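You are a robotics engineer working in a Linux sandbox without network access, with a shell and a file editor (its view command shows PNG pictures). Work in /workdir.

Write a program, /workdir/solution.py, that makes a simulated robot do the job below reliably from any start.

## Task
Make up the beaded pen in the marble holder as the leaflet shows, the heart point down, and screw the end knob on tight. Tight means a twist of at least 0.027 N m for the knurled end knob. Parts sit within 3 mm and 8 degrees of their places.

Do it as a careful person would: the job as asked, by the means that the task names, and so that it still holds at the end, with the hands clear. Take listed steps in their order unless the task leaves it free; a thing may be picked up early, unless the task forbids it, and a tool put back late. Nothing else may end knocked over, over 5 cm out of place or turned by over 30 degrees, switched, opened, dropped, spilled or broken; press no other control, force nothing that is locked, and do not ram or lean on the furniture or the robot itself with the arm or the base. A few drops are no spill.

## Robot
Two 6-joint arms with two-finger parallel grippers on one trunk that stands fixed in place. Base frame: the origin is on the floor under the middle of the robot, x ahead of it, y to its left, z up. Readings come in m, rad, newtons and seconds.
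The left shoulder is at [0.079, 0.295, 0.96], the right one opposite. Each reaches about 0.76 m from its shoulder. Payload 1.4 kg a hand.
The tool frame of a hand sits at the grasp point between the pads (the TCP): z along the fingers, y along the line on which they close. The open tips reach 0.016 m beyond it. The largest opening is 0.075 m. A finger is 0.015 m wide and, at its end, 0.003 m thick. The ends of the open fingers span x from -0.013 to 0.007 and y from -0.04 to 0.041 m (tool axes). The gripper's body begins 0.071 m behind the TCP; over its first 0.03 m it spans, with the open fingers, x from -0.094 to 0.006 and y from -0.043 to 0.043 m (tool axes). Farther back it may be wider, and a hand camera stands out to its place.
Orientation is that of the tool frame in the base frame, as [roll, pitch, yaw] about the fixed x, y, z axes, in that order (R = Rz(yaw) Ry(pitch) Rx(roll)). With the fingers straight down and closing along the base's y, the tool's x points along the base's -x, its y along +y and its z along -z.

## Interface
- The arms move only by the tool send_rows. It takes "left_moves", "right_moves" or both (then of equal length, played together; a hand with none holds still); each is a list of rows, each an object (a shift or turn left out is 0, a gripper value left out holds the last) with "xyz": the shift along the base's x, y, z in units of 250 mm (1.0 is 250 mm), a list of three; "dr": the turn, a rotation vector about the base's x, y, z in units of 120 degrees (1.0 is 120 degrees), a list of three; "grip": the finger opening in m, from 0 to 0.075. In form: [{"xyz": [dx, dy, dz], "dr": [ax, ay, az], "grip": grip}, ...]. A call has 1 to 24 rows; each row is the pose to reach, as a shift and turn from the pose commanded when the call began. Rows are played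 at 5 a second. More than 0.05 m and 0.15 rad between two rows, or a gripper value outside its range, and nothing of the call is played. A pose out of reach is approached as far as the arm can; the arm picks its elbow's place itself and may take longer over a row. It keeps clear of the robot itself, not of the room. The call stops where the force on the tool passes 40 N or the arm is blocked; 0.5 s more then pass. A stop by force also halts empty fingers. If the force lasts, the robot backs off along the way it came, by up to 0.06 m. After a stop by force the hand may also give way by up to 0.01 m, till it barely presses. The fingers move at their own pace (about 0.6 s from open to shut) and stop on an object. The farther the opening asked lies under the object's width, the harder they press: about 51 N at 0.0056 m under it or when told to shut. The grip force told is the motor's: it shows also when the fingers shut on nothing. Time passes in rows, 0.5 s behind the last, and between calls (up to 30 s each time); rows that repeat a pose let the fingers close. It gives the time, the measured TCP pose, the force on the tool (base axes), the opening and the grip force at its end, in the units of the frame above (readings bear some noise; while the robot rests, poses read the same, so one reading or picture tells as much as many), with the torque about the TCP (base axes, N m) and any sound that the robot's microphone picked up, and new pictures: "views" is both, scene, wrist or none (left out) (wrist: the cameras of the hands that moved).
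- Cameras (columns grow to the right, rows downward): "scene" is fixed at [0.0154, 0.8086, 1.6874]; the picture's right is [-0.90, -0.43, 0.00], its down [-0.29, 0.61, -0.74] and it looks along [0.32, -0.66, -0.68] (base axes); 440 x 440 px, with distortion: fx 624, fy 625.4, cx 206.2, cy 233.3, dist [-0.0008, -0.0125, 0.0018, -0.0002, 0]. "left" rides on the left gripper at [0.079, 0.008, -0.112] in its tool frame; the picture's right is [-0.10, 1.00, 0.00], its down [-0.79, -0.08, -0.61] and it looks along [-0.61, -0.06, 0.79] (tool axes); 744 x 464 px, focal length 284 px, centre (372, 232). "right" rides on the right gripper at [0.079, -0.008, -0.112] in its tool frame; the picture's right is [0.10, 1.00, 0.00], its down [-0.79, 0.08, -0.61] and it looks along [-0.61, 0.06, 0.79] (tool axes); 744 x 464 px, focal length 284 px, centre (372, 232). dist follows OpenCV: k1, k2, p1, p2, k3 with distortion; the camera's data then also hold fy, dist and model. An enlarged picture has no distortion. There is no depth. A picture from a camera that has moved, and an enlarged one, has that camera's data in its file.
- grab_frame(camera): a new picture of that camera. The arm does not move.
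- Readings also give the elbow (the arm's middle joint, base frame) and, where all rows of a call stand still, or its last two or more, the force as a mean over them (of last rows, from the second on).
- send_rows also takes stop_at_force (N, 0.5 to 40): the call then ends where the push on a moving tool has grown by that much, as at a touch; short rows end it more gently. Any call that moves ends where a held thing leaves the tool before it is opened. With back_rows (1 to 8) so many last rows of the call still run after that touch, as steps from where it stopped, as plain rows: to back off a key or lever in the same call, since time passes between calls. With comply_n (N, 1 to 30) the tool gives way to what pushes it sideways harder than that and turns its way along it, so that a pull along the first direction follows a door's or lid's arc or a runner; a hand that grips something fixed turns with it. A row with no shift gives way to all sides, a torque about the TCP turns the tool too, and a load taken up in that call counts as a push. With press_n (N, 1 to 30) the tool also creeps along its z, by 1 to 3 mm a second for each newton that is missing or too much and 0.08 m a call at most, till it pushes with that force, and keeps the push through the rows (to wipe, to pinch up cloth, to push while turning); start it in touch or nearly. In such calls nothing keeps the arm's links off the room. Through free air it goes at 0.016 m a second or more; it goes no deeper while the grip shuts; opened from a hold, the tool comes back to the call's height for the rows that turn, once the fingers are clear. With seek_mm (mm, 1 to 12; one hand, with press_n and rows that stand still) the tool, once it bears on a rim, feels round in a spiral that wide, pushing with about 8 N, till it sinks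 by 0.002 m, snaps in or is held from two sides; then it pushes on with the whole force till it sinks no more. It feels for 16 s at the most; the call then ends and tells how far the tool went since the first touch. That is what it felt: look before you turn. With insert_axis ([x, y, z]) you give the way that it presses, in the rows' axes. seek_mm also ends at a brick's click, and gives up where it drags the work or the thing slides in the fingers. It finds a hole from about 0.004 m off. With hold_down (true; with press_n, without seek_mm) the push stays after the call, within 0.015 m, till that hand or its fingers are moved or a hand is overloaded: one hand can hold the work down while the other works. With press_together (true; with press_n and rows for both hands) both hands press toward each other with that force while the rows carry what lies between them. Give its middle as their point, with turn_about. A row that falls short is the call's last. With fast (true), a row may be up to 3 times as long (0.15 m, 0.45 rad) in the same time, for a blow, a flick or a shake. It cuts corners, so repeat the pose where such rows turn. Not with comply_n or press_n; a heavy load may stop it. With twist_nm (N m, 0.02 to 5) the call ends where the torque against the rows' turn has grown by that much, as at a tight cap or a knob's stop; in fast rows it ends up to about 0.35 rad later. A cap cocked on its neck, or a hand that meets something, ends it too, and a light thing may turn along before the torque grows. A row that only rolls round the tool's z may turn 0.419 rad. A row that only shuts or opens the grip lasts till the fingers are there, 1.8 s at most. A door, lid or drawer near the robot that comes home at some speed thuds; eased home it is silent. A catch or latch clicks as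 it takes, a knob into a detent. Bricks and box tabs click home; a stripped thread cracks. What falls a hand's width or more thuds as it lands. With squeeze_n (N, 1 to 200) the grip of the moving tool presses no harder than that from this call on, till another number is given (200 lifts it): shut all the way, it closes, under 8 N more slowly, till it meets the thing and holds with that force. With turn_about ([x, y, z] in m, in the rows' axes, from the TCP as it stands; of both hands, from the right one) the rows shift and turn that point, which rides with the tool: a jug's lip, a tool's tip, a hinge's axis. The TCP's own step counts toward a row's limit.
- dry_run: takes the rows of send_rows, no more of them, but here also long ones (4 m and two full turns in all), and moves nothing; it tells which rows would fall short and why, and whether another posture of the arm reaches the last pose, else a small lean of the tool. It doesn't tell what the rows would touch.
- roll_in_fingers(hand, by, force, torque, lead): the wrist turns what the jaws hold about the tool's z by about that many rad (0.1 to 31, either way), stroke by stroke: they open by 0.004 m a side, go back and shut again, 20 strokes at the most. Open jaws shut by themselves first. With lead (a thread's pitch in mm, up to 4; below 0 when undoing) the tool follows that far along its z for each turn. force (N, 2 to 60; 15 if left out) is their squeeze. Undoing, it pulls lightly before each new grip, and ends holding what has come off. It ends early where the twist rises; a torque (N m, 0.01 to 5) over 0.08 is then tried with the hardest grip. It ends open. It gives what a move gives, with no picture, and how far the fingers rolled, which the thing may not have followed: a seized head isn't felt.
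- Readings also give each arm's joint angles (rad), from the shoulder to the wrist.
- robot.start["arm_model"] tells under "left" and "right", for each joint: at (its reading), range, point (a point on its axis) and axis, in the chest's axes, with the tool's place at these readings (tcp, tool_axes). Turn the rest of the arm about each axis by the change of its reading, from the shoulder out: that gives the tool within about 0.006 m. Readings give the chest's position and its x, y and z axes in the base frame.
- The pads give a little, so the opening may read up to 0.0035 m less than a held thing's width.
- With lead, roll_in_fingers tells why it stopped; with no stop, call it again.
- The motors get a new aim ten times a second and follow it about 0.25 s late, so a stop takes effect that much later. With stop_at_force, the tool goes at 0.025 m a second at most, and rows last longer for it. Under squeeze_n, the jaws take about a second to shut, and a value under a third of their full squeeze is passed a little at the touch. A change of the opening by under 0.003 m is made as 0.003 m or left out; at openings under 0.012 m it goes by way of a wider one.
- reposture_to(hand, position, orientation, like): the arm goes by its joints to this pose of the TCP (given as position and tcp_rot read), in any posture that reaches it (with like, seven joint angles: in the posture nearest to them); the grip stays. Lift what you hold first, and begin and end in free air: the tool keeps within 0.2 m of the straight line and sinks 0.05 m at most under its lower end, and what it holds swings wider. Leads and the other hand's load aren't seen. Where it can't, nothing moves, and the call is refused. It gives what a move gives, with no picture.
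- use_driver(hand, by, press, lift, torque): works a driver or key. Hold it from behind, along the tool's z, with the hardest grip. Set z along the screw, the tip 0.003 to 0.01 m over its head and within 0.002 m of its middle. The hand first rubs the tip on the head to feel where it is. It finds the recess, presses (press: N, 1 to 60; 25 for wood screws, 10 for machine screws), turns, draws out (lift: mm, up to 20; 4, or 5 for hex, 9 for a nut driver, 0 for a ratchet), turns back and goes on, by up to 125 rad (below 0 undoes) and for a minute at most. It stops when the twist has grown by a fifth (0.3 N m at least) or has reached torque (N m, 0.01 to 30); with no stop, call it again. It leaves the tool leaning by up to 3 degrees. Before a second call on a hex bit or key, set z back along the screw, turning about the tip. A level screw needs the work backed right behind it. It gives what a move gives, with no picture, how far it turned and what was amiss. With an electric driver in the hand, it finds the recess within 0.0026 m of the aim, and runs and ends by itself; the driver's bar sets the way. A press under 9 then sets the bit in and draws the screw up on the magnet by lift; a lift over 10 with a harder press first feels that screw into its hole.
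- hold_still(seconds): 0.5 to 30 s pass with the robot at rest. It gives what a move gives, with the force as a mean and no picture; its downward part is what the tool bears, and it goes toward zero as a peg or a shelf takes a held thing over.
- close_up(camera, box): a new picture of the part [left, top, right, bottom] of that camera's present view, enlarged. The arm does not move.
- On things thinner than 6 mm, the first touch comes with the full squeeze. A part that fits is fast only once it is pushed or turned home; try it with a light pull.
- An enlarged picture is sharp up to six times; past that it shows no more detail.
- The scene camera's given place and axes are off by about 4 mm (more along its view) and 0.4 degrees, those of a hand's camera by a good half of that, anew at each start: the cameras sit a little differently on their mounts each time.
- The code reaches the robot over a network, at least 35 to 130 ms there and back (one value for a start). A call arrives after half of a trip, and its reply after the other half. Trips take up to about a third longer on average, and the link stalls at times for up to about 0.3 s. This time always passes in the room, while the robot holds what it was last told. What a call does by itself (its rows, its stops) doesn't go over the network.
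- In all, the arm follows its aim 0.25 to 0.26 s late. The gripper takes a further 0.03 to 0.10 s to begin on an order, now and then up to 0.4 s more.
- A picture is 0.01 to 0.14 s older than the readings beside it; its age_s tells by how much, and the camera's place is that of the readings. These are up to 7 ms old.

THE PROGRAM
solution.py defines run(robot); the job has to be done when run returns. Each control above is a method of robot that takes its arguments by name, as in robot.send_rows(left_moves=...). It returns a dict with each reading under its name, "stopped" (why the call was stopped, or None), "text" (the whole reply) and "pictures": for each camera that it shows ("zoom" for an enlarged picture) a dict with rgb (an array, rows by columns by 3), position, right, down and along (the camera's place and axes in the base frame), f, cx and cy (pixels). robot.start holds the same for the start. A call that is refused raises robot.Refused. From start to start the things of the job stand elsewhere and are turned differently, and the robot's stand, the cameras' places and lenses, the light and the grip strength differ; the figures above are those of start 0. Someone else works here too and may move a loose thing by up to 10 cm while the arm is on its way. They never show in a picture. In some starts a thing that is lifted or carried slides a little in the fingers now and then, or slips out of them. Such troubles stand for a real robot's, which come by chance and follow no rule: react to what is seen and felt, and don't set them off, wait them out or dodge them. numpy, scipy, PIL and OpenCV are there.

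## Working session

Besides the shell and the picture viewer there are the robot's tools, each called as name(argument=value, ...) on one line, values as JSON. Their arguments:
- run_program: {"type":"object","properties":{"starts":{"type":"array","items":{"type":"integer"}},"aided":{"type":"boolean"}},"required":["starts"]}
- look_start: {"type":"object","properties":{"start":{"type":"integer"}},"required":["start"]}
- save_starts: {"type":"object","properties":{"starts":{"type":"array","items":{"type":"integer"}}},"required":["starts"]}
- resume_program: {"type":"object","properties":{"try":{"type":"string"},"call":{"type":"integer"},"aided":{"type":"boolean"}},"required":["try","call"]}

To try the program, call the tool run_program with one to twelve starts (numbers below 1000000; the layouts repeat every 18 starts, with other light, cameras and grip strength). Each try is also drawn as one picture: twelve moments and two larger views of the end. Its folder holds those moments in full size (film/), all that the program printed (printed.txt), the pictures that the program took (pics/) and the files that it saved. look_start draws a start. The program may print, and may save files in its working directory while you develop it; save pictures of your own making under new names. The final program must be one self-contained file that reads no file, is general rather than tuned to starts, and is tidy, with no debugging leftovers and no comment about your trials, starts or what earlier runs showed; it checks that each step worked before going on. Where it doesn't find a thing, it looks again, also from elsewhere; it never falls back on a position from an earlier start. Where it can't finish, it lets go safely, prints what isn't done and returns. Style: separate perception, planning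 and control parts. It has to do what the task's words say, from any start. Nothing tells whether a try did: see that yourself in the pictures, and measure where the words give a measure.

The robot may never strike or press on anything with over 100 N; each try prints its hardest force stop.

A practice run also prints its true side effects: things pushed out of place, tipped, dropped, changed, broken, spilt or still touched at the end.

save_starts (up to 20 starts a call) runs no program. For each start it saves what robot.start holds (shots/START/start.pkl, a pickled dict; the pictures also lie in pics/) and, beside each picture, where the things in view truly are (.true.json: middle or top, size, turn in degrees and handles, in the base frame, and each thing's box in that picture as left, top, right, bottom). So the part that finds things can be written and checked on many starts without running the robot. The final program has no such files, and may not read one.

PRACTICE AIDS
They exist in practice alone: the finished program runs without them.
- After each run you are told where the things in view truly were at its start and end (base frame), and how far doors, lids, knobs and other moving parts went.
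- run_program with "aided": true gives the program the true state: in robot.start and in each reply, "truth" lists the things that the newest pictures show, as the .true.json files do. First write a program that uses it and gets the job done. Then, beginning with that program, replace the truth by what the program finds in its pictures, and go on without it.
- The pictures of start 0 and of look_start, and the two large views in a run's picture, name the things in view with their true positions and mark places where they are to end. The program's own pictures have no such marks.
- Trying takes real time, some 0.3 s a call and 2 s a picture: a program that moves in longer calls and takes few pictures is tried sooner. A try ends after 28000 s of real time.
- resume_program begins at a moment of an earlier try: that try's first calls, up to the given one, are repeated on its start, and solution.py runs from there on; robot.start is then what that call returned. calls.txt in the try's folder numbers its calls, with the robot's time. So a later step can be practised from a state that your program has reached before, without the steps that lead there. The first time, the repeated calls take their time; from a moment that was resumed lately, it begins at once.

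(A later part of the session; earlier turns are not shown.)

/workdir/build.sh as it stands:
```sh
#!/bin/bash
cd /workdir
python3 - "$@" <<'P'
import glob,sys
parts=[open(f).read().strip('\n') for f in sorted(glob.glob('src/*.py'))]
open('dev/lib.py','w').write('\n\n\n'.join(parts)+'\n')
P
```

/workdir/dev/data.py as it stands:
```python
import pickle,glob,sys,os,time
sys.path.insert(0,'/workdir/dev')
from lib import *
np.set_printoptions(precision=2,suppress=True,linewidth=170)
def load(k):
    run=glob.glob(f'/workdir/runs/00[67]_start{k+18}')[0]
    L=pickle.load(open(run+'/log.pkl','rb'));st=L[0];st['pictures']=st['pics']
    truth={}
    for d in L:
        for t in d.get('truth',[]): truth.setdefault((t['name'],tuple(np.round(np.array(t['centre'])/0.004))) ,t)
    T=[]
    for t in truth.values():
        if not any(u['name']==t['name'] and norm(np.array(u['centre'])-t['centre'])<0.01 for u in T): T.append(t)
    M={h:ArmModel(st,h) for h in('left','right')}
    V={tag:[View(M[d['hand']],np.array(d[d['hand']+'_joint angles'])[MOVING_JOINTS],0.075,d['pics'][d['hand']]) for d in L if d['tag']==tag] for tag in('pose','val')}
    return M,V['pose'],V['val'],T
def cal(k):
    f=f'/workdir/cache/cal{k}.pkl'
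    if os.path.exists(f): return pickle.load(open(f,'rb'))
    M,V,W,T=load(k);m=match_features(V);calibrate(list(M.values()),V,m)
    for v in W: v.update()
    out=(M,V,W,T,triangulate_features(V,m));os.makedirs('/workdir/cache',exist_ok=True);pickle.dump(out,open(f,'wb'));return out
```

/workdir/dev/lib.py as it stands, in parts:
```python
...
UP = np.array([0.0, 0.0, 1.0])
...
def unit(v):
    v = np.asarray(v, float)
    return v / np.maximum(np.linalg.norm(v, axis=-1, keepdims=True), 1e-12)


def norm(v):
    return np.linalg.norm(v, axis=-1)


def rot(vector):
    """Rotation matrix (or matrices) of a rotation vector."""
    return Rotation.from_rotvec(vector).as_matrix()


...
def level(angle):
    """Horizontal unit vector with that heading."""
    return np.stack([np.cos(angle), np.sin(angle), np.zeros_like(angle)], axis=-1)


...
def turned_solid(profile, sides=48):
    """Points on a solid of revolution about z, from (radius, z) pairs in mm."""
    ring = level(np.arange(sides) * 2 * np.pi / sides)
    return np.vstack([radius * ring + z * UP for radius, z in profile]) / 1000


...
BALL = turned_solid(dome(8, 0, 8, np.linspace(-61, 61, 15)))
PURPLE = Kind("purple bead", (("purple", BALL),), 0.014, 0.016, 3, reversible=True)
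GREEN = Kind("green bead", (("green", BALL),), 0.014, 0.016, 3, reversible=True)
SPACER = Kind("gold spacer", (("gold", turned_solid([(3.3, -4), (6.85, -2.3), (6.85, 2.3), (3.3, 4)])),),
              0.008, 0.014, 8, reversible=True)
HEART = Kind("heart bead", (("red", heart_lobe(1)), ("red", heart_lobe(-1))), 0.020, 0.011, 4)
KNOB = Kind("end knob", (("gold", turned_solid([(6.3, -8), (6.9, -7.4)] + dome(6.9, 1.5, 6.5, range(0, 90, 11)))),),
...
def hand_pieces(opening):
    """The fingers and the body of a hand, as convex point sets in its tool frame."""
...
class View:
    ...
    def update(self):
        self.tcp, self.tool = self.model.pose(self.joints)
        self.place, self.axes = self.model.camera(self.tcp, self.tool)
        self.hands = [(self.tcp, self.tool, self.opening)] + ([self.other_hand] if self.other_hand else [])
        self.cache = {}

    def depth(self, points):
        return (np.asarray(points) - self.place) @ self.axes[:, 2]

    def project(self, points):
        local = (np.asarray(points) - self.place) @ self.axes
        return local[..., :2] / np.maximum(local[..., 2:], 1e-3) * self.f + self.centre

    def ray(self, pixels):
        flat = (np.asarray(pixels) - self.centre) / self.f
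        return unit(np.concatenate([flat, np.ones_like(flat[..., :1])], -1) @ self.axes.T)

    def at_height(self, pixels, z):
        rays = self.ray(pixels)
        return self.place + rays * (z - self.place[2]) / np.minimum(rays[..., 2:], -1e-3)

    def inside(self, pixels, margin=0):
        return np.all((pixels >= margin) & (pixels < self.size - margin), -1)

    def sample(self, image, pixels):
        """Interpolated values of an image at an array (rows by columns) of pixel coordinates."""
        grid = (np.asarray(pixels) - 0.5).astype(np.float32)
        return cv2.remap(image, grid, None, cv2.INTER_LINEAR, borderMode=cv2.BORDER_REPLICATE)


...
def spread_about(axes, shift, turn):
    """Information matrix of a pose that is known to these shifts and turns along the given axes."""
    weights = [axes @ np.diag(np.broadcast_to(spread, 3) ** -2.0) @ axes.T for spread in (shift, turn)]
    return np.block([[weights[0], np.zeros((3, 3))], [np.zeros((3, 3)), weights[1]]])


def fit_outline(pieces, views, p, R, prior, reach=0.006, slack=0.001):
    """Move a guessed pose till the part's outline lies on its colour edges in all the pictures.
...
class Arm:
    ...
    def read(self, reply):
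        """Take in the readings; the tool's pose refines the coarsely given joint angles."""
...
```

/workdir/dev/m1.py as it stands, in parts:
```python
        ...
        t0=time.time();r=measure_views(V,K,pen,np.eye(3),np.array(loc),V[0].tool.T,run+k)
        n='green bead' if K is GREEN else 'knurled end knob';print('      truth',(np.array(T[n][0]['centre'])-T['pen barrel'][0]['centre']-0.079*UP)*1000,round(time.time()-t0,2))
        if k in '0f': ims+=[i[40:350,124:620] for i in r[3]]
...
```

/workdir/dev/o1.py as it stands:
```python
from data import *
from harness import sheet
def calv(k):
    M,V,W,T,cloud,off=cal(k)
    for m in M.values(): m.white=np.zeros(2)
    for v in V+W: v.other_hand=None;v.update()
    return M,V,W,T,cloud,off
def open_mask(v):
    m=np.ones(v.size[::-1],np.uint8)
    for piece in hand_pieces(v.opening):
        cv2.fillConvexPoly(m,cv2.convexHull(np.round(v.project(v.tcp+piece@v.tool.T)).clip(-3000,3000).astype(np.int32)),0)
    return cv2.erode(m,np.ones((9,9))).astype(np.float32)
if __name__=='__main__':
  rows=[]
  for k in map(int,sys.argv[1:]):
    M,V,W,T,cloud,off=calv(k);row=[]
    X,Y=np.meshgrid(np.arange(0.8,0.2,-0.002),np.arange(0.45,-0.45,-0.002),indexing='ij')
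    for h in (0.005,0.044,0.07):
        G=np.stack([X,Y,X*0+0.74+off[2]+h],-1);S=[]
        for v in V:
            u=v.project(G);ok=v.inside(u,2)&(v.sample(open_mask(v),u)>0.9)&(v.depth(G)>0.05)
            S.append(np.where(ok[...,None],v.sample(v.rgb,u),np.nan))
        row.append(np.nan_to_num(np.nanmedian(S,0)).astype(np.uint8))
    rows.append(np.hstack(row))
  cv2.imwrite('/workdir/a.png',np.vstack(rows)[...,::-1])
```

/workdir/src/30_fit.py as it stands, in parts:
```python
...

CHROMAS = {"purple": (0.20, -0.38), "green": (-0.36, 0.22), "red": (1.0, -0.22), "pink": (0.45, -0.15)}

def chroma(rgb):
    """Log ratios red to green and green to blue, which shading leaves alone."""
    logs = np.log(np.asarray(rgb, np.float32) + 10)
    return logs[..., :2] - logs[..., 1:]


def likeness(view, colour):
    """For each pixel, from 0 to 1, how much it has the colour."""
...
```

View /workdir/a.png

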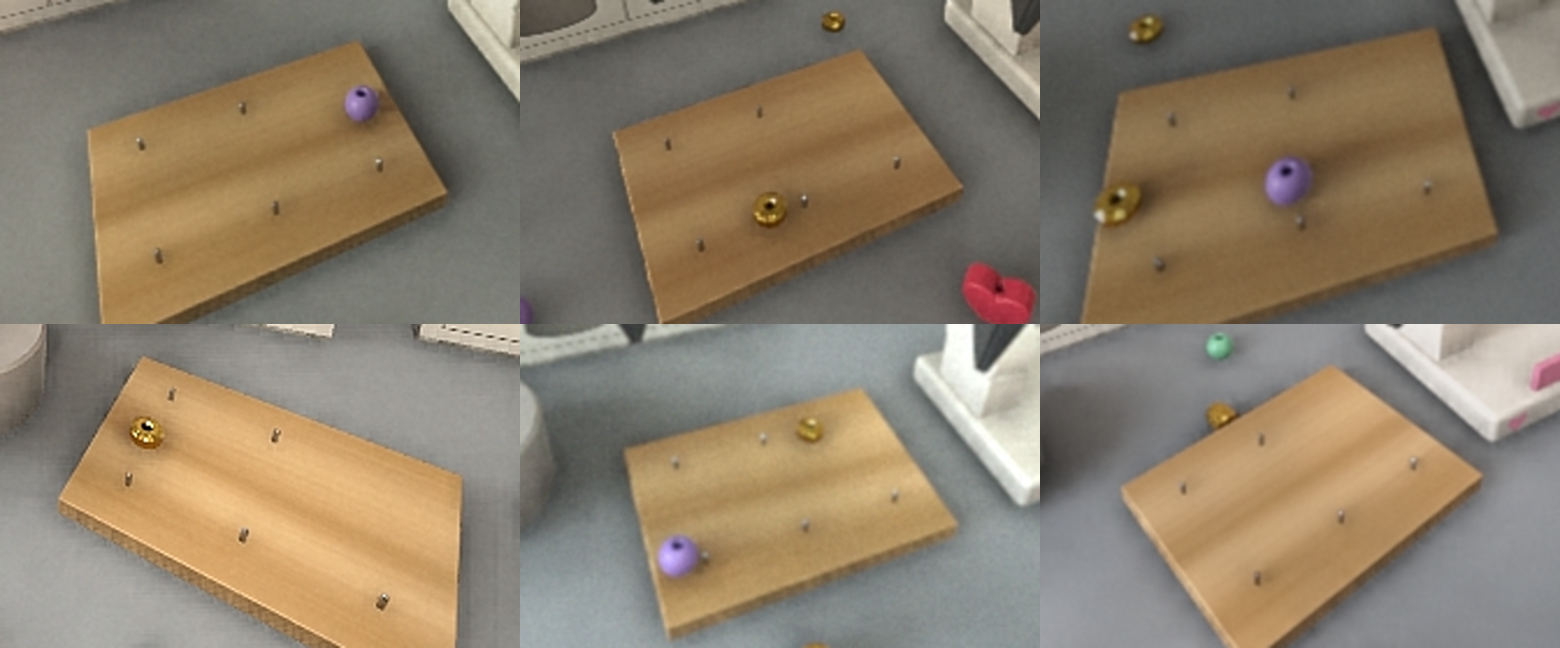

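```bash
cd /workdir; cat > dev/q.py <<'E'
from o1 import *
tiles=[];tiles2=[]
for k in range(18):
    M,V,W,T,cloud,off=calv(k);g=lambda n:[t for t in T if t['name']==n][0]
    b,h,r,bo,d=g('pen barrel'),g('marble pen holder'),g('pen rest'),g('bead board'),g('washi dispenser')
    A=rot(np.radians(bo['yaw'])*UP)
    print(k,'barrel',b['centre'],b['yaw'],'rest-barrel',np.round(rot(-np.radians(b['yaw'])*UP)@(np.array(r['centre'])-b['centre'])*1000),'holder',h['centre'][:2],'disp in board',np.round(A.T@(np.array(d['centre'])-bo['centre'])*1000),d['yaw']-bo['yaw'])
    X,Y=np.meshgrid(np.arange(-0.08,0.08,0.0005),np.arange(0.06,-0.06,-0.0005))
    for t,z,out in((bo,0.0135,tiles),(r,0.012,tiles2)):
        A=rot(np.radians(t['yaw'])*UP);G=np.stack([X,Y,X*0],-1)@A.T+np.r_[t['centre'][:2],0.74+z]+off;S=[]
        for v in V:
            u=v.project(G);ok=v.inside(u,2)&(v.sample(open_mask(v),u)>0.9)&(v.depth(G)>0.05)
            S.append(np.where(ok[...,None],v.sample(v.rgb,u),np.nan))
        if k<5: out.append(np.nan_to_num(np.nanmedian(S,0)).astype(np.uint8))
cv2.imwrite('/workdir/a.png',np.vstack([np.hstack(tiles),np.hstack(tiles2)])[...,::-1])
E
python3 dev/q.py 2>/dev/null
```

```text
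0 barrel [0.511, 0.178, 0.761] 104.0 rest-barrel [ 29.   0. -11.] holder [0.407, 0.258] disp in board [180.   5.  32.] -1.0
1 barrel [0.489, 0.246, 0.761] 102.0 rest-barrel [ 30.  -0. -11.] holder [0.517, 0.097] disp in board [160.   2.  32.] 0.0
2 barrel [0.571, 0.233, 0.761] 120.0 rest-barrel [ 29.   0. -11.] holder [0.602, 0.073] disp in board [160.   2.  32.] 0.0
3 barrel [0.421, 0.284, 0.761] 95.0 rest-barrel [ 29.  -1. -11.] holder [0.486, 0.095] disp in board [160.   2.  32.] 0.0
4 barrel [0.56, 0.12, 0.761] 82.0 rest-barrel [ 29.   0. -11.] holder [0.41, 0.158] disp in board [183.   4.  32.] 0.0
5 barrel [0.542, 0.291, 0.761] 109.0 rest-barrel [ 30.   0. -11.] holder [0.56, 0.133] disp in board [160.   2.  32.] 0.0
6 barrel [0.503, 0.236, 0.761] 70.0 rest-barrel [ 30.   0. -11.] holder [0.503, 0.098] disp in board [140.  47.  32.] 4.0
7 barrel [0.537, 0.163, 0.761] 125.0 rest-barrel [ 29.  -1. -11.] holder [0.546, -0.025] disp in board [154.   3.  32.] -10.0
8 barrel [0.519, 0.352, 0.761] 94.0 rest-barrel [ 29.  -0. -11.] holder [0.521, 0.175] disp in board [154.  18.  32.] 11.0
9 barrel [0.339, 0.14, 0.761] 133.0 rest-barrel [ 28.  -0. -11.] holder [0.509, 0.066] disp in board [159.   2.  32.] 0.0
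10 barrel [0.43, 0.23, 0.761] 113.0 rest-barrel [ 29.  -0. -11.] holder [0.32, 0.159] disp in board [160.   3.  32.] 0.0
11 barrel [0.509, 0.14, 0.761] 61.0 rest-barrel [ 30.   0. -11.] holder [0.543, -0.018] disp in board [160.   2.  32.] 0.0
12 barrel [0.565, 0.227, 0.761] 118.0 rest-barrel [ 30.   0. -11.] holder [0.447, 0.194] disp in board [160.   3.  32.] 0.0
13 barrel [0.374, 0.141, 0.761] 89.0 rest-barrel [ 29.  -0. -11.] holder [0.512, 0.149] disp in board [160.   2.  32.] 0.0
14 barrel [0.512, 0.34, 0.761] 88.0 rest-barrel [ 29.  -1. -11.] holder [0.418, 0.195] disp in board [148.  25.  32.] 13.0
15 barrel [0.444, 0.171, 0.761] 84.0 rest-barrel [ 29.   0. -11.] holder [0.567, 0.21] disp in board [160.   2.  32.] 0.0
16 barrel [0.441, 0.283, 0.761] 117.0 rest-barrel [ 29.  -0. -11.] holder [0.544, 0.094] disp in board [160.   2.  32.] 0.0
17 barrel [0.394, 0.198, 0.761] 79.0 rest-barrel [ 29.  -1. -11.] holder [0.303, 0.189] disp in board [160.   2.  32.] 0.0
```

View /workdir/a.png

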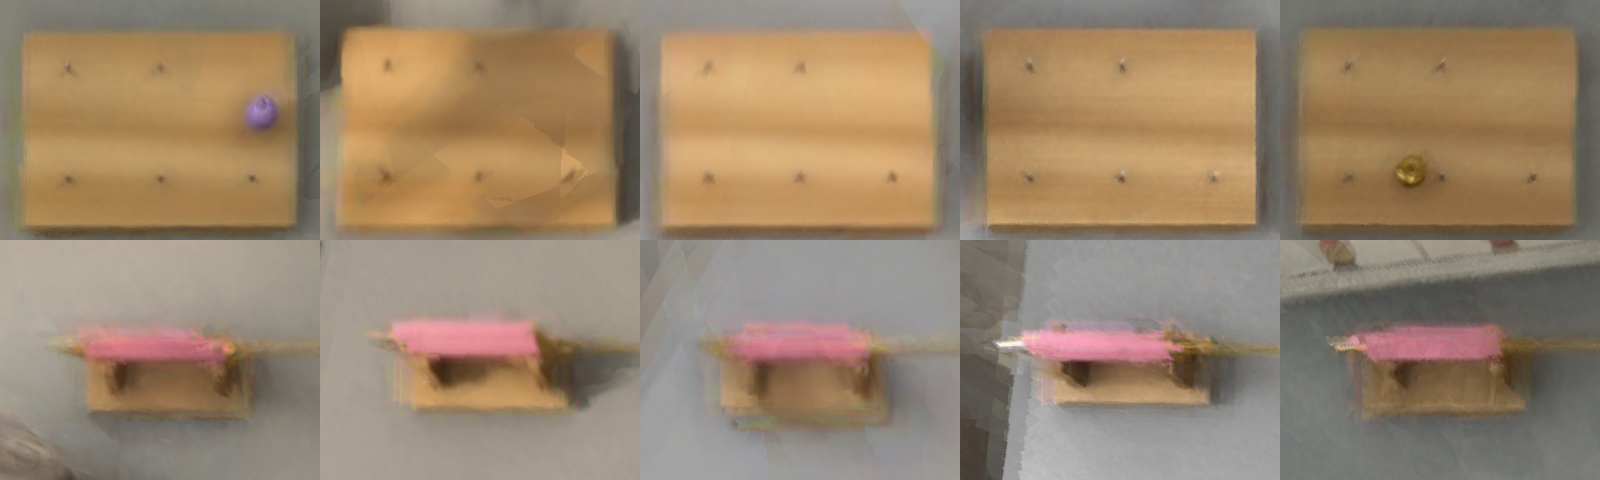

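```bash
cd /workdir
python3 - <<'E'
s=open('/workdir/src/30_fit.py').read()
s=s.replace('''CHROMAS = {"purple": (0.20, -0.38), "green": (-0.36, 0.22), "red": (1.0, -0.22), "pink": (0.45, -0.15)}''','''CHROMAS = {"purple": (0.20, -0.38), "green": (-0.36, 0.22), "red": (1.0, -0.22), "pink": (0.45, -0.15),
           "wood": (0.25, 0.40)}''')
open('/workdir/src/30_fit.py','w').write(s)
E
cat > src/32_survey.py <<'E'
# =============================================================================
# Perception: what stands where on the table
# =============================================================================

CELL = 0.002
GRID = np.stack(np.meshgrid(np.arange(0.16, 0.80, CELL), np.arange(-0.46, 0.56, CELL), indexing="ij"), -1)
TABLE_HEIGHTS = np.arange(0.70, 0.78, 0.005)


def uncovered(view, solids=()):
    """Mask of the picture without what the hands and the given point sets cover."""
    mask = np.ones(view.size[::-1], np.uint8)
    hands = [p + piece @ R.T for p, R, opening in view.hands for piece in hand_pieces(opening)]
    for points in hands + list(solids):
        points = points[view.depth(points) > 0.005]
        if len(points) > 2:
            corners = np.round(view.project(points)).clip(-4000, 4000).astype(np.int32)
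            cv2.fillConvexPoly(mask, cv2.convexHull(corners), 0)
    return cv2.erode(mask, np.ones((7, 7))).astype(np.float32)


def overhead(view, image, z):
    """An image of the view, laid out on the grid as if all it shows lay at height z."""
    to_world = np.column_stack([[0, CELL, 0], [CELL, 0, 0], np.r_[GRID[0, 0], z] - view.place])
    lens = np.array([[view.f, 0, view.centre[0] - 0.5], [0, view.f, view.centre[1] - 0.5], [0, 0, 1]])
    return cv2.warpPerspective(image, lens @ view.axes.T @ to_world, GRID.shape[1::-1],
                               flags=cv2.INTER_LINEAR | cv2.WARP_INVERSE_MAP)


class Mosaic:
    """Many views laid over each other on a level plane: only what lies at its height comes out sharp."""

    def __init__(self, views, solids=()):
        self.views = views
        self.masks = [uncovered(view, solids) * (view.ray(np.dstack(np.indices(view.size[::-1])[::-1]))[..., 2] < -0.1)
                      for view in views]

    def layers(self, images, z):
        for view, image, mask in zip(self.views, images, self.masks):
            yield overhead(view, image, z), overhead(view, mask, z)

    def mean(self, images, z):
        total, count = 0.0, 0.5
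        for values, weights in self.layers(images, z):
            total, count = total + values * weights, count + weights
        return total / count

    def median(self, images, z):
        """Not a number where fewer than two views see the place."""
        stack = np.sort([np.where(weights > 0.9, values, np.inf) for values, weights in self.layers(images, z)], 0)
        count = np.isfinite(stack).sum(0)
        return np.where(count > 1, np.take_along_axis(stack, np.maximum(count - 1, 0)[None] // 2, 0)[0], np.nan)

    def colour(self, name, z):
        return self.mean([likeness(view, name) for view in self.views], z)


def blur(image, metres):
    return cv2.GaussianBlur(image, None, metres / CELL)


def peaks(responses, heights, least, apart=0.012):
    """Places where a stack of grid images has its local maxima, strongest first, as (strength, point)."""
    responses = np.array(responses)
    best = responses.max(0)
    cells = np.argwhere((best == ndimage.maximum_filter(best, int(2 * apart / CELL))) & (best > least))
    found = [(float(best[i, j]), np.r_[GRID[i, j], heights[responses[:, i, j].argmax()]]) for i, j in cells]
    return sorted(found, key=lambda peak: -peak[0])


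def balance_white(mosaic):
    """Take the table, which fills most of what lies under the hands, as grey."""
    for model in {view.model for view in mosaic.views}:
        samples = []
        for view, mask in zip(mosaic.views, mosaic.masks):
            if view.model is model:
                rows, columns = np.nonzero(mask[::8, ::8])
                places = view.at_height(8 * np.column_stack([columns, rows]), TABLE_HEIGHTS.mean())
                central = (np.abs(places[:, 0] - 0.47) < 0.11) & (np.abs(places[:, 1] - 0.05) < 0.25)
                samples.append(chroma(cv2.blur(view.rgb, (5, 5))[::8, ::8][rows, columns][central]))
        samples = np.vstack(samples)
        model.white = np.median(samples, 0)
        for radius in (0.12, 0.06, 0.04):
            model.white = np.median(samples[norm(samples - model.white) < radius], 0)
    for view in mosaic.views:
        view.update()


def find_blobs(mosaic, colour, heights, least=0.07):
    """Bead-sized spots of a colour."""
    layers = [mosaic.colour(colour, z) for z in heights]
    return peaks([blur(layer, 0.004) - blur(layer, 0.011) for layer in layers], heights, least)


def find_sockets(mosaic, heights):
    """Small dark spots in the middle of an even, pale disc."""
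    images = [np.log(view.rgb.mean(2, dtype=np.float32) + 10) for view in mosaic.views]
    images = [image - np.median(image) for image in images]
    radii = CELL * norm(np.dstack(np.indices((31, 31))) - 15.0)
    ring = ((radii > 0.011) & (radii < 0.030)).astype(np.float32)
    ring /= ring.sum()
    responses = []
    for z in heights:
        layer = mosaic.mean(images, z)
        around = cv2.filter2D(layer, -1, ring)
        uneven = np.sqrt(np.maximum(cv2.filter2D(layer ** 2, -1, ring) - around ** 2, 0))
        responses.append(around - blur(layer, 0.002) - 2 * uneven + 0.5 * np.minimum(around, 0))
    return peaks(responses, heights, 0.05, apart=0.04)


def find_pink_bars(mosaic, heights):
    """Places and headings of pink bars as long as the barrel's body, most likely first."""
    angles = np.radians(np.arange(0, 180, 10))
    offsets = CELL * (np.dstack(np.indices((51, 51))) - 25.0)
    best, turned = [], []
    for z in heights:
        layer, responses = mosaic.colour("pink", z), []
        for angle in angles:
            along, across = (np.abs(offsets @ level(a)[:2]) for a in (angle, angle + np.pi / 2))
            bar = (along < 0.035) & (across < 0.005)
            around = (along < 0.048) & (across < 0.016) & ~((along < 0.036) & (across < 0.008))
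            responses.append(cv2.filter2D(layer, -1, (bar / bar.sum() - 1.5 * around / around.sum()).astype(np.float32)))
        best.append(np.max(responses, 0))
        turned.append(angles[np.argmax(responses, 0)])
    found = []
    for strength, point in peaks(best, heights, 0.12, apart=0.04):
        cell = np.round((point[:2] - GRID[0, 0]) / CELL).astype(int)
        found.append((strength, point, turned[np.argmin(np.abs(heights - point[2]))][tuple(cell)]))
    return found
E
./build.sh; cat > dev/s1.py <<'E'
from o1 import *
for k in map(int,sys.argv[1:]):
    M,V,W,T,cloud,off=calv(k);t0=time.time();mo=Mosaic(V);balance_white(mo)
    def show(found,names,dz=0,n=5):
        tt=[np.array(t['centre'])+off+dz*UP for t in T if t['name'] in names];out=[]
        for f in found[:n]:
            d=min((f[1]-t for t in tt),key=norm);out.append('%.2f'%f[0]+(str(np.round(d*1000).astype(int).tolist()).replace(' ','') if norm(d[:2])<0.035 else 'x'))
        return ' '.join(out)
    S=find_sockets(mo,TABLE_HEIGHTS+0.044);tz=S[0][1][2]-0.044;H=tz+np.arange(0,0.027,0.005)
    mo=Mosaic(V,[S[0][1]+turned_solid([(40,0),(40,-44)])])
    print(k,'sock',show(S,['marble pen holder'],0.022,3),'| bar',show(find_pink_bars(mo,H[1::2]),['pen barrel'],0,3),'|',' | '.join(c[:2]+' '+show(find_blobs(mo,c,H),n,0,m) for c,n,m in(('purple',['purple bead'],2),('green',['green bead'],2),('red',['heart bead'],2),('gold',['gold spacer','knurled end knob'],7))),round(time.time()-t0,1))
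E
(python3 dev/s1.py 0 1 2 3 4 5 6 7 8 > /tmp/a.txt & python3 dev/s1.py 9 10 11 12 13 14 15 16 17 > /tmp/b.txt; wait); cat /tmp/a.txt /tmp/b.txt
```

```text
0 sock 0.80[-2,-3,2] 0.78x 0.49x | bar 0.74[-12,25,6] 0.70x 0.21x | pu 0.57[1,0,0] 0.09x | gr 0.56[1,0,0] | re 0.49[-2,-2,2] 0.28x | go 0.46[-2,-2,-1] 0.37[-2,-2,-2] 0.34[0,0,3] 0.20x 0.14x 0.12x 0.10x 17.9
1 sock 0.71[0,1,-2] 0.68x 0.58x | bar 0.80[-8,28,2] 0.68x 0.24x | pu 0.52[1,0,-4] 0.07x | gr 0.57[0,0,1] 0.10x | re 0.49[-2,-2,3] 0.24x | go 0.43[-1,0,-5] 0.34[1,0,-1] 0.34[0,2,-1] 0.18x 0.13x 0.12x 0.11x 15.1
2 sock 0.68x 0.51[-2,0,-2] 0.50x | bar 0.65x 0.61[-23,22,7] 0.43x | pu 0.22[-7,1,16] 0.09x | gr 0.36x 0.27[-13,-2,16] | re 0.35[-5,-1,13] 0.29x | go 0.13[-17,0,19] 0.13[-14,-8,15] 0.10x 0.10x 0.10x 0.09x 0.09x 14.4
3 sock 0.89[-1,1,1] 0.82x 0.71x | bar 0.70x 0.63[-4,30,5] 0.30x | pu 0.52[-1,0,-1] 0.08x | gr 0.55[0,1,-1] 0.17x | re 0.45[-1,-1,-4] 0.28x | go 0.46[0,0,-2] 0.42[2,0,-3] 0.40[-1,-1,2] 0.27x 0.10x 0.09x 0.08x 15.8
4 sock 0.83x 0.72[-2,2,1] 0.63x | bar 0.78[0,30,5] 0.69x 0.29x | pu 0.27[-7,2,14] 0.16x | gr 0.34x 0.33[-10,0,14] | re 0.42[-4,-1,11] 0.28x | go 0.27x 0.24[-3,0,7] 0.18[-13,-1,13] 0.15x 0.13x 0.12[-16,10,17] 0.11x 15.7
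5 sock 0.75x 0.70[-2,1,0] 0.49x | bar 0.68x 0.67[-16,27,9] 0.32x | pu 0.31x 0.28x | gr 0.25x 0.18[-20,-2,18] | re 0.36[-10,-2,15] 0.25x | go 0.20x 0.16x 0.15x 0.13x 0.12x 0.12[-7,-1,17] 0.12[-12,-13,21] 13.8
6 sock 0.78x 0.66[-1,0,-1] 0.59x | bar 0.69x 0.69[5,26,8] 0.27x | pu 0.48[-3,1,7] 0.19x | gr 0.28x 0.28x | re 0.28x 0.27x | go 0.23[-5,-2,10] 0.21x 0.14x 0.12[-6,0,16] 0.10[-20,3,20] 0.08x 0.08x 15.0
7 sock 0.72x 0.59[4,2,-5] 0.52x | bar 0.68x 0.54[-21,22,9] 0.30x | pu 0.17[-9,2,18] 0.12x | gr 0.31x 0.17[-16,7,18] | re 0.39[-4,2,15] 0.24x | go 0.13x 0.13[-15,7,18] 0.12x 0.12x 0.11x 0.10x 0.10x 14.9
8 sock 0.81[0,2,-4] 0.77x 0.70x | bar 0.71[-6,31,0] 0.66x 0.34x | pu 0.57[2,1,-1] 0.37x | gr 0.57[0,0,-1] 0.19x | re 0.49[-1,1,-4] 0.24x | go 0.44[-1,-2,-2] 0.40[0,1,-3] 0.38[2,-1,-3] 0.32x 0.17x 0.15x 0.13x 15.8
9 sock 0.72x 0.60[0,3,-2] 0.51x | bar 0.80[-22,21,7] 0.54x 0.27x | pu 0.09x | gr 0.23[-7,-1,16] 0.15x | re 0.40[-7,0,13] 0.28x | go 0.21x 0.20x 0.14x 0.13x 0.13[-8,-9,19] 0.11x 0.11x 17.5
10 sock 0.85x 0.74[1,2,-1] 0.62x | bar 0.69x 0.59[-15,25,8] 0.36x | pu 0.22[-14,5,17] 0.17x | gr 0.35x 0.18[-6,1,17] | re 0.40[-8,1,14] 0.25x | go 0.19x 0.19x 0.14[-5,12,20] 0.13x 0.13x 0.13x 0.12x 14.9
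11 sock 0.75x 0.52x 0.50x | bar 0.71[11,24,7] 0.70x 0.27x | pu 0.51[-2,1,6] 0.10x | gr 0.33x 0.21[-4,-2,16] | re 0.43[-3,1,13] 0.25x | go 0.20[-6,1,9] 0.15x 0.12x 0.11[-5,0,15] 0.10x 0.09x 0.09x 13.4
12 sock 0.88[2,1,0] 0.75x 0.56x | bar 0.73[-16,24,4] 0.61x 0.32x | pu 0.54[0,0,-2] 0.10x | gr 0.58[-1,-1,3] 0.14x | re 0.49[-2,2,0] 0.29x | go 0.42[0,-1,-3] 0.39[-2,-1,1] 0.36[1,0,1] 0.22x 0.16x 0.14x 0.13x 15.8
13 sock 0.82x 0.79[4,1,-6] 0.63x | bar 0.79[0,31,3] 0.70x 0.28x | pu 0.30[-7,1,12] 0.19x | gr 0.33x 0.32[-4,2,12] | re 0.48[-3,1,9] 0.23x | go 0.24x 0.19[-2,-3,11] 0.14[-10,1,15] 0.13[-7,-6,15] 0.12x 0.12x 0.11x 15.8
14 sock 0.82x 0.71[-2,0,4] 0.63x | bar 0.68x 0.65[-6,27,8] 0.35x | pu 0.39x 0.26[-14,-1,17] | gr 0.33x 0.27x | re 0.28[-10,-7,14] 0.27x | go 0.23x 0.16x 0.16[-5,-1,16] 0.13x 0.13[-13,-21,20] 0.13x 0.12x 13.6
15 sock 0.78x 0.58[1,2,-3] 0.57x | bar 0.79[0,29,6] 0.69x 0.39x | pu 0.32[-10,0,15] 0.12x | gr 0.35x 0.28[-5,9,15] | re 0.39[-7,1,12] 0.27x | go 0.19x 0.16x 0.13[-2,0,14] 0.12[-16,-8,18] 0.12x 0.11x 0.11x 14.8
16 sock 0.85x 0.74[2,1,-4] 0.56x | bar 0.69x 0.67[-17,24,5] 0.33x | pu 0.28[-8,0,14] 0.17x | gr 0.36x 0.29[-5,6,14] | re 0.38[-9,0,11] 0.28x | go 0.20x 0.16[-17,-3,13] 0.15x 0.12x 0.12[-6,-6,17] 0.11x 0.11x 14.0
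17 sock 0.84x 0.62x 0.60[2,1,0] | bar 0.82[5,28,4] 0.61x 0.34x | pu 0.30[-8,-3,13] 0.14x | gr 0.29[-4,-2,13] 0.28x | re 0.44[-3,2,10] 0.25x | go 0.28x 0.21[-1,-2,12] 0.17x 0.15[-11,-3,16] 0.12x 0.12x 0.10x 15.5
```

```bash
cd /workdir; cat > dev/q.py <<'E'
from o1 import *
ims=[]
for k in (4,9):
    M,V,W,T,cloud,off=calv(k);mo=Mosaic(V);balance_white(mo)
    S=find_sockets(mo,TABLE_HEIGHTS+0.044);print([(round(a,2),np.round(b,3).tolist()) for a,b in S[:5]])
    H=0.74+off[2]+np.arange(0,0.027,0.005)
    print([(round(a,2),np.round(b,3).tolist()) for a,b,c in find_pink_bars(mo,H[1::2])[:4]])
    im=np.dstack([mo.mean([v.rgb[...,c].astype(np.float32) for v in V],H[1]) for c in(2,1,0)]).astype(np.uint8)
    for p in cloud:
        c=np.round((p[:2]-GRID[0,0])/CELL).astype(int);cv2.circle(im,(int(c[1]),int(c[0])),1,(0,0,255) if p[2]>0.83 else (255,0,0),-1)
    for a,p in S[:4]:
        c=np.round((p[:2]-GRID[0,0])/CELL).astype(int);cv2.circle(im,(int(c[1]),int(c[0])),8,(0,255,0),1)
    ims.append(cv2.resize(im[::-1,::-1],None,fx=1.5,fy=1.5))
cv2.imwrite('/workdir/a.png',np.hstack(ims))
E
python3 dev/q.py
```

```text
[(0.83, [0.646, 0.032, 0.804]), (0.72, [0.414, 0.162, 0.784]), (0.63, [0.646, 0.192, 0.814]), (0.53, [0.646, 0.112, 0.804]), (0.53, [0.644, -0.05, 0.814])]
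[(0.78, [0.568, 0.152, 0.764]), (0.69, [0.45, -0.326, 0.764]), (0.29, [0.642, 0.204, 0.764]), (0.2, [0.16, -0.45, 0.764])]
[(0.72, [0.584, 0.204, 0.799]), (0.6, [0.504, 0.074, 0.774]), (0.51, [0.468, 0.316, 0.809]), (0.5, [0.528, 0.26, 0.799]), (0.36, [0.562, 0.558, 0.794])]
[(0.8, [0.314, 0.166, 0.757]), (0.61, [0.678, -0.192, 0.757]), (0.22, [0.466, 0.322, 0.757]), (0.21, [0.506, 0.232, 0.757])]
```

View /workdir/a.png

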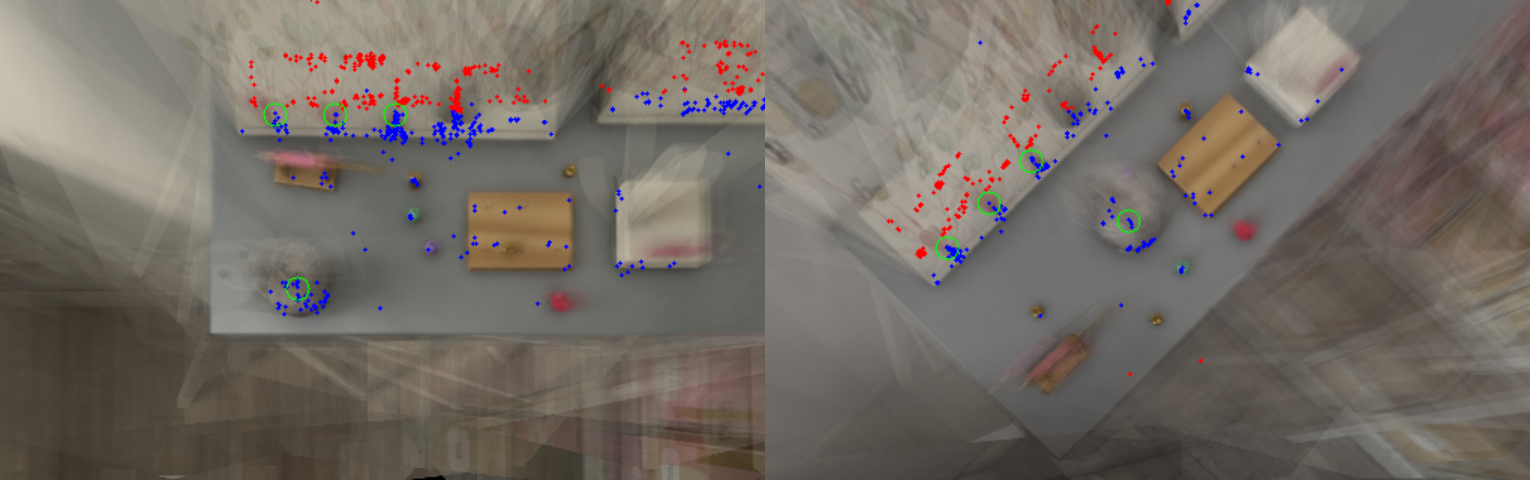

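```bash
cd /workdir; cat > src/17_obstacles.py <<'E'
@dataclass
class Block:
    """An upright obstacle over a convex footprint, given by its corners and a rounding radius."""

    corners: np.ndarray
    radius: float
    top: float

    def gap(self, points):
        """Distance of each point from the block; below zero inside."""
        corners = np.atleast_2d(self.corners)[:, :2]
        sides = np.roll(corners, -1, 0) - corners
        offsets = points[..., None, :2] - corners
        shares = np.clip(np.sum(offsets * sides, -1) / np.maximum(np.sum(sides ** 2, -1), 1e-12), 0, 1)
        aside = norm(offsets - shares[..., None] * sides).min(-1)
        if len(corners) > 2:
            turns = sides[:, 0] * offsets[..., 1] - sides[:, 1] * offsets[..., 0]
            aside = np.where((turns > 0).all(-1) | (turns < 0).all(-1), -aside, aside)
        aside, above = aside - self.radius, points[..., 2] - self.top
        return np.where((aside > 0) & (above > 0), np.hypot(aside, above), np.maximum(aside, above))


@dataclass
class Wall:
    """A leaning sheet and all that is behind it."""

    middle: np.ndarray
    normal: np.ndarray
    half_width: float

    def gap(self, points):
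        offsets = points - self.middle
        beside = np.abs(offsets @ unit(np.cross(self.normal, UP))) - self.half_width
        return np.maximum(offsets @ self.normal, beside)


def box_points(length, width, bottom, top):
    return np.array([(x * length / 2, y * width / 2, z)
                     for z in (bottom, top) for x, y in ((1, 1), (-1, 1), (-1, -1), (1, -1))])


BOARD = box_points(0.136, 0.100, 0.0, 0.010)
BOARD_PEGS = np.array([(x, y, 0.017) for x in (-0.046, 0.0, 0.046) for y in (-0.028, 0.028)])
REST_HEIGHT, DISPENSER_HEIGHT = 0.020, 0.082
E
cat >> src/32_survey.py <<'E'


def find_leaflets(cloud):
    """The leaning planes on which most of the high features lie."""
    points = cloud[(cloud[:, 2] > TABLE_HEIGHTS[-1]) & (norm(cloud[:, :2]) < 1.1)]
    random, walls = np.random.default_rng(0), []
    while len(points) >= 25 and len(walls) < 3:
        a, b, c = points[random.integers(len(points), size=(3, 1500))]
        normals = unit(np.cross(b - a, c - a))
        normals *= -np.sign(np.sum(normals[:, :2] * a[:, :2], 1, keepdims=True))
        near = np.abs(points @ normals.T - np.sum(normals * a, 1)) < 0.003
        votes = near.sum(0) * (normals[:, 2] > 0.15) * (normals[:, 2] < 0.6)
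        if votes.max() < 25:
            break
        inliers = points[near[:, votes.argmax()]]
        middle = inliers.mean(0)
        normal = np.linalg.svd(inliers - middle, full_matrices=False)[2][2]
        normal *= np.sign(normal[2])
        along = unit(np.cross(normal, UP))
        low, high = np.percentile((inliers - middle) @ along, [1, 99])
        if high - low > 0.08 and np.ptp(inliers[:, 2]) > 0.05:
            walls.append(Wall(middle + (low + high) / 2 * along, normal, (high - low) / 2 + 0.05))
        points = points[np.abs((points - middle) @ normal) > 0.012]
    return walls


def patches(mask, least_area):
    """Grid points of each connected patch of a mask, largest first."""
    labels, count = ndimage.label(mask)
    sizes = np.bincount(labels.ravel())[1:] * CELL ** 2
    return [GRID[labels == k + 1] for k in np.argsort(-sizes) if sizes[k] > least_area]


def footprint(points):
    """The smallest rectangle round level points: middle, heading of its long side, and size."""
    middle, size, angle = cv2.minAreaRect((points[:, :2] * 1000).astype(np.float32))
    return np.array(middle) / 1000, np.radians(angle + 90 * (size[1] > size[0])), np.sort(size)[::-1] / 1000


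def without_specks(mask, metres):
    cells = int(metres / CELL) | 1
    return cv2.morphologyEx(mask.astype(np.uint8), cv2.MORPH_OPEN,
                            cv2.getStructuringElement(cv2.MORPH_ELLIPSE, (cells, cells))) > 0


def map_table(mosaic, table, walls):
    """Mask of the bare table on the grid, and blocks for the wooden and the tall things on it."""
    tints = [chroma(cv2.blur(view.rgb, (3, 3))) - view.model.white for view in mosaic.views]
    warm, yellow = (mosaic.median([np.ascontiguousarray(tint[..., k]) for tint in tints], table + 0.005)
                    for k in (0, 1))
    seen = np.isfinite(warm)
    warm, yellow = (blur(np.nan_to_num(layer), 0.002) for layer in (warm, yellow))
    cells = np.dstack([GRID, np.full(GRID.shape[:2], table)])
    before_walls = np.all([seen] + [wall.gap(cells) > 0 for wall in walls], 0)
    bare = without_specks(before_walls & (np.hypot(warm, yellow) < 0.055), 0.010)
    labels, _ = ndimage.label(bare)
    bare = labels == np.bincount(labels[bare]).argmax()
    on_table = np.zeros(bare.shape, np.uint8)
    cv2.fillConvexPoly(on_table, cv2.convexHull(np.argwhere(bare)[:, ::-1].astype(np.int32)), 1)
    on_table = (cv2.erode(on_table, np.ones((5, 5))) > 0) & before_walls
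    wood = on_table & (yellow > 0.2) & (warm > 0.1)
    blocks = []
    for points in patches(without_specks(wood, 0.006), 0.0006):
        blocks += wooden_blocks(mosaic.views, points, table)
    pale = on_table & ~bare & ~ndimage.binary_dilation(wood, iterations=3)
    for points in patches(without_specks(pale, 0.040), 0.003):
        middle, yaw, size = footprint(points)
        corners = box_points(*size, 0, 0)[:4] @ rot(yaw * UP).T
        blocks.append(Block(middle + corners[:, :2], 0.004, table + DISPENSER_HEIGHT))
    return bare, blocks


def wooden_blocks(views, points, table):
    """The bead board with its pegs if the patch has that shape, else a block as high as the pen rest."""
    middle, yaw, size = footprint(points)
    if size[1] > 0.08:
        fit = fit_outline((("wood", BOARD),), views[::2], np.r_[middle, table], rot(yaw * UP),
                          spread_about(np.eye(3), [0.01, 0.01, 0.002], [0.002, 0.002, 0.05]), slack=0.002)
        if fit.support > 0.4:
            slab, pegs = (fit.p + shape @ fit.R.T for shape in (BOARD[4:], BOARD_PEGS))
            return [Block(slab, 0.0, slab[:, 2].mean())] + [Block(peg, 0.0025, peg[2]) for peg in pegs]
    corners = box_points(*size, 0, 0)[:4] @ rot(yaw * UP).T
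    return [Block(middle + corners[:, :2], 0.0, table + REST_HEIGHT)]
E
./build.sh; cat > dev/s2.py <<'E'
from o1 import *
tiles=[]
def px(p): c=np.round((np.atleast_2d(p)[:,:2]-GRID[0,0])/CELL).astype(np.int32);return c[:,::-1].copy()
for k in map(int,sys.argv[2:]):
    M,V,W,T,cloud,off=calv(k);t0=time.time();mo=Mosaic(V);balance_white(mo);walls=find_leaflets(cloud)
    S=[s for s in find_sockets(mo,TABLE_HEIGHTS[::2]+0.044) if all(w.gap(s[1])>0.035 for w in walls)];tz=S[0][1][2]-0.044
    mo=Mosaic(V,[S[0][1]+turned_solid([(42,2),(42,-44)])]);t1=time.time()
    bare,blocks=map_table(mo,tz,walls);t2=time.time()
    im=np.dstack([mo.mean([v.rgb[...,c].astype(np.float32) for v in V],tz+0.005) for c in(2,1,0)]).astype(np.uint8)
    im[bare]=im[bare]*0.7+[0,50,0]
    cells=np.dstack([GRID,np.full(GRID.shape[:2],tz)])
    for w in walls: im[np.abs(w.gap(cells))<0.002]=(255,0,255)
    for b in blocks: cv2.polylines(im,[px(b.corners)],True,(0,0,255) if b.top-tz>0.05 else (255,255,0),1 if b.corners.ndim>1 else 2)
    cv2.circle(im,tuple(px(S[0][1])[0].tolist()),20,(0,255,255),1)
    tiles.append(im[::-1,::-1])
    h=[t for t in T if t['name']=='marble pen holder'][0]
    print(k,len(walls),np.round([np.degrees(np.arcsin(w.normal[2])) for w in walls]),[round(s[0],2) for s in S[:3]],np.round((S[0][1]-h['centre']-off-0.022*UP)*1000),len(blocks),round(t1-t0,1),round(t2-t1,1))
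cv2.imwrite(sys.argv[1],np.vstack([np.hstack(tiles[i:i+3]) for i in range(0,len(tiles),3)]))
E
(python3 dev/s2.py a.png 0 1 2 3 4 5 6 7 8 > /tmp/a.txt & python3 dev/s2.py b.png 9 10 11 12 13 14 15 16 17 > /tmp/b.txt; wait); cat /tmp/a.txt /tmp/b.txt
```

```text
0 1 [21.] [0.65, 0.28, 0.24] [ 2.  1. -3.] 10 5.0 1.7
1 1 [21.] [0.58, 0.54, 0.5] [-140. -105.  -37.] 4 4.4 1.1
2 1 [21.] [0.51, 0.33, 0.23] [-2.  0. -2.] 10 4.3 1.2
3 1 [21.] [0.82, 0.58, 0.4] [ 3.  3. -4.] 11 4.4 1.2
4 2 [21. 21.] [0.72, 0.52, 0.32] [-2.  2.  1.] 10 4.3 1.2
5 1 [20.] [0.7, 0.34, 0.32] [-2.  1.  0.] 9 4.2 1.5
6 2 [21. 21.] [0.54, 0.47, 0.46] [ 3.  2. -6.] 10 4.1 1.2
7 1 [21.] [0.59, 0.29, 0.25] [ 4.  2. -5.] 10 4.1 0.9
8 1 [22.] [0.81, 0.55, 0.39] [ 0.  2. -4.] 11 4.1 1.1
9 1 [20.] [0.6, 0.32, 0.2] [-0.  3. -2.] 10 5.2 1.7
10 1 [21.] [0.62, 0.59, 0.35] [  17. -348.  -36.] 12 4.4 1.1
11 1 [22.] [0.5, 0.31, 0.26] [ 1.  0. -2.] 10 4.4 1.2
12 1 [21.] [0.88, 0.35, 0.3] [ 2.  1. -0.] 11 4.2 1.2
13 1 [21.] [0.74, 0.63, 0.37] [-0.  1. -1.] 11 4.1 1.0
14 2 [22. 22.] [0.67, 0.54, 0.3] [ 2.  2. -1.] 12 4.1 1.2
15 1 [21.] [0.57, 0.5, 0.35] [-127.    6.  -28.] 11 4.2 1.2
16 1 [21.] [0.74, 0.38, 0.35] [ 2.  1. -4.] 9 4.0 1.1
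17 1 [21.] [0.6, 0.26, 0.14] [ 2.  1. -0.] 11 4.0 1.0
```

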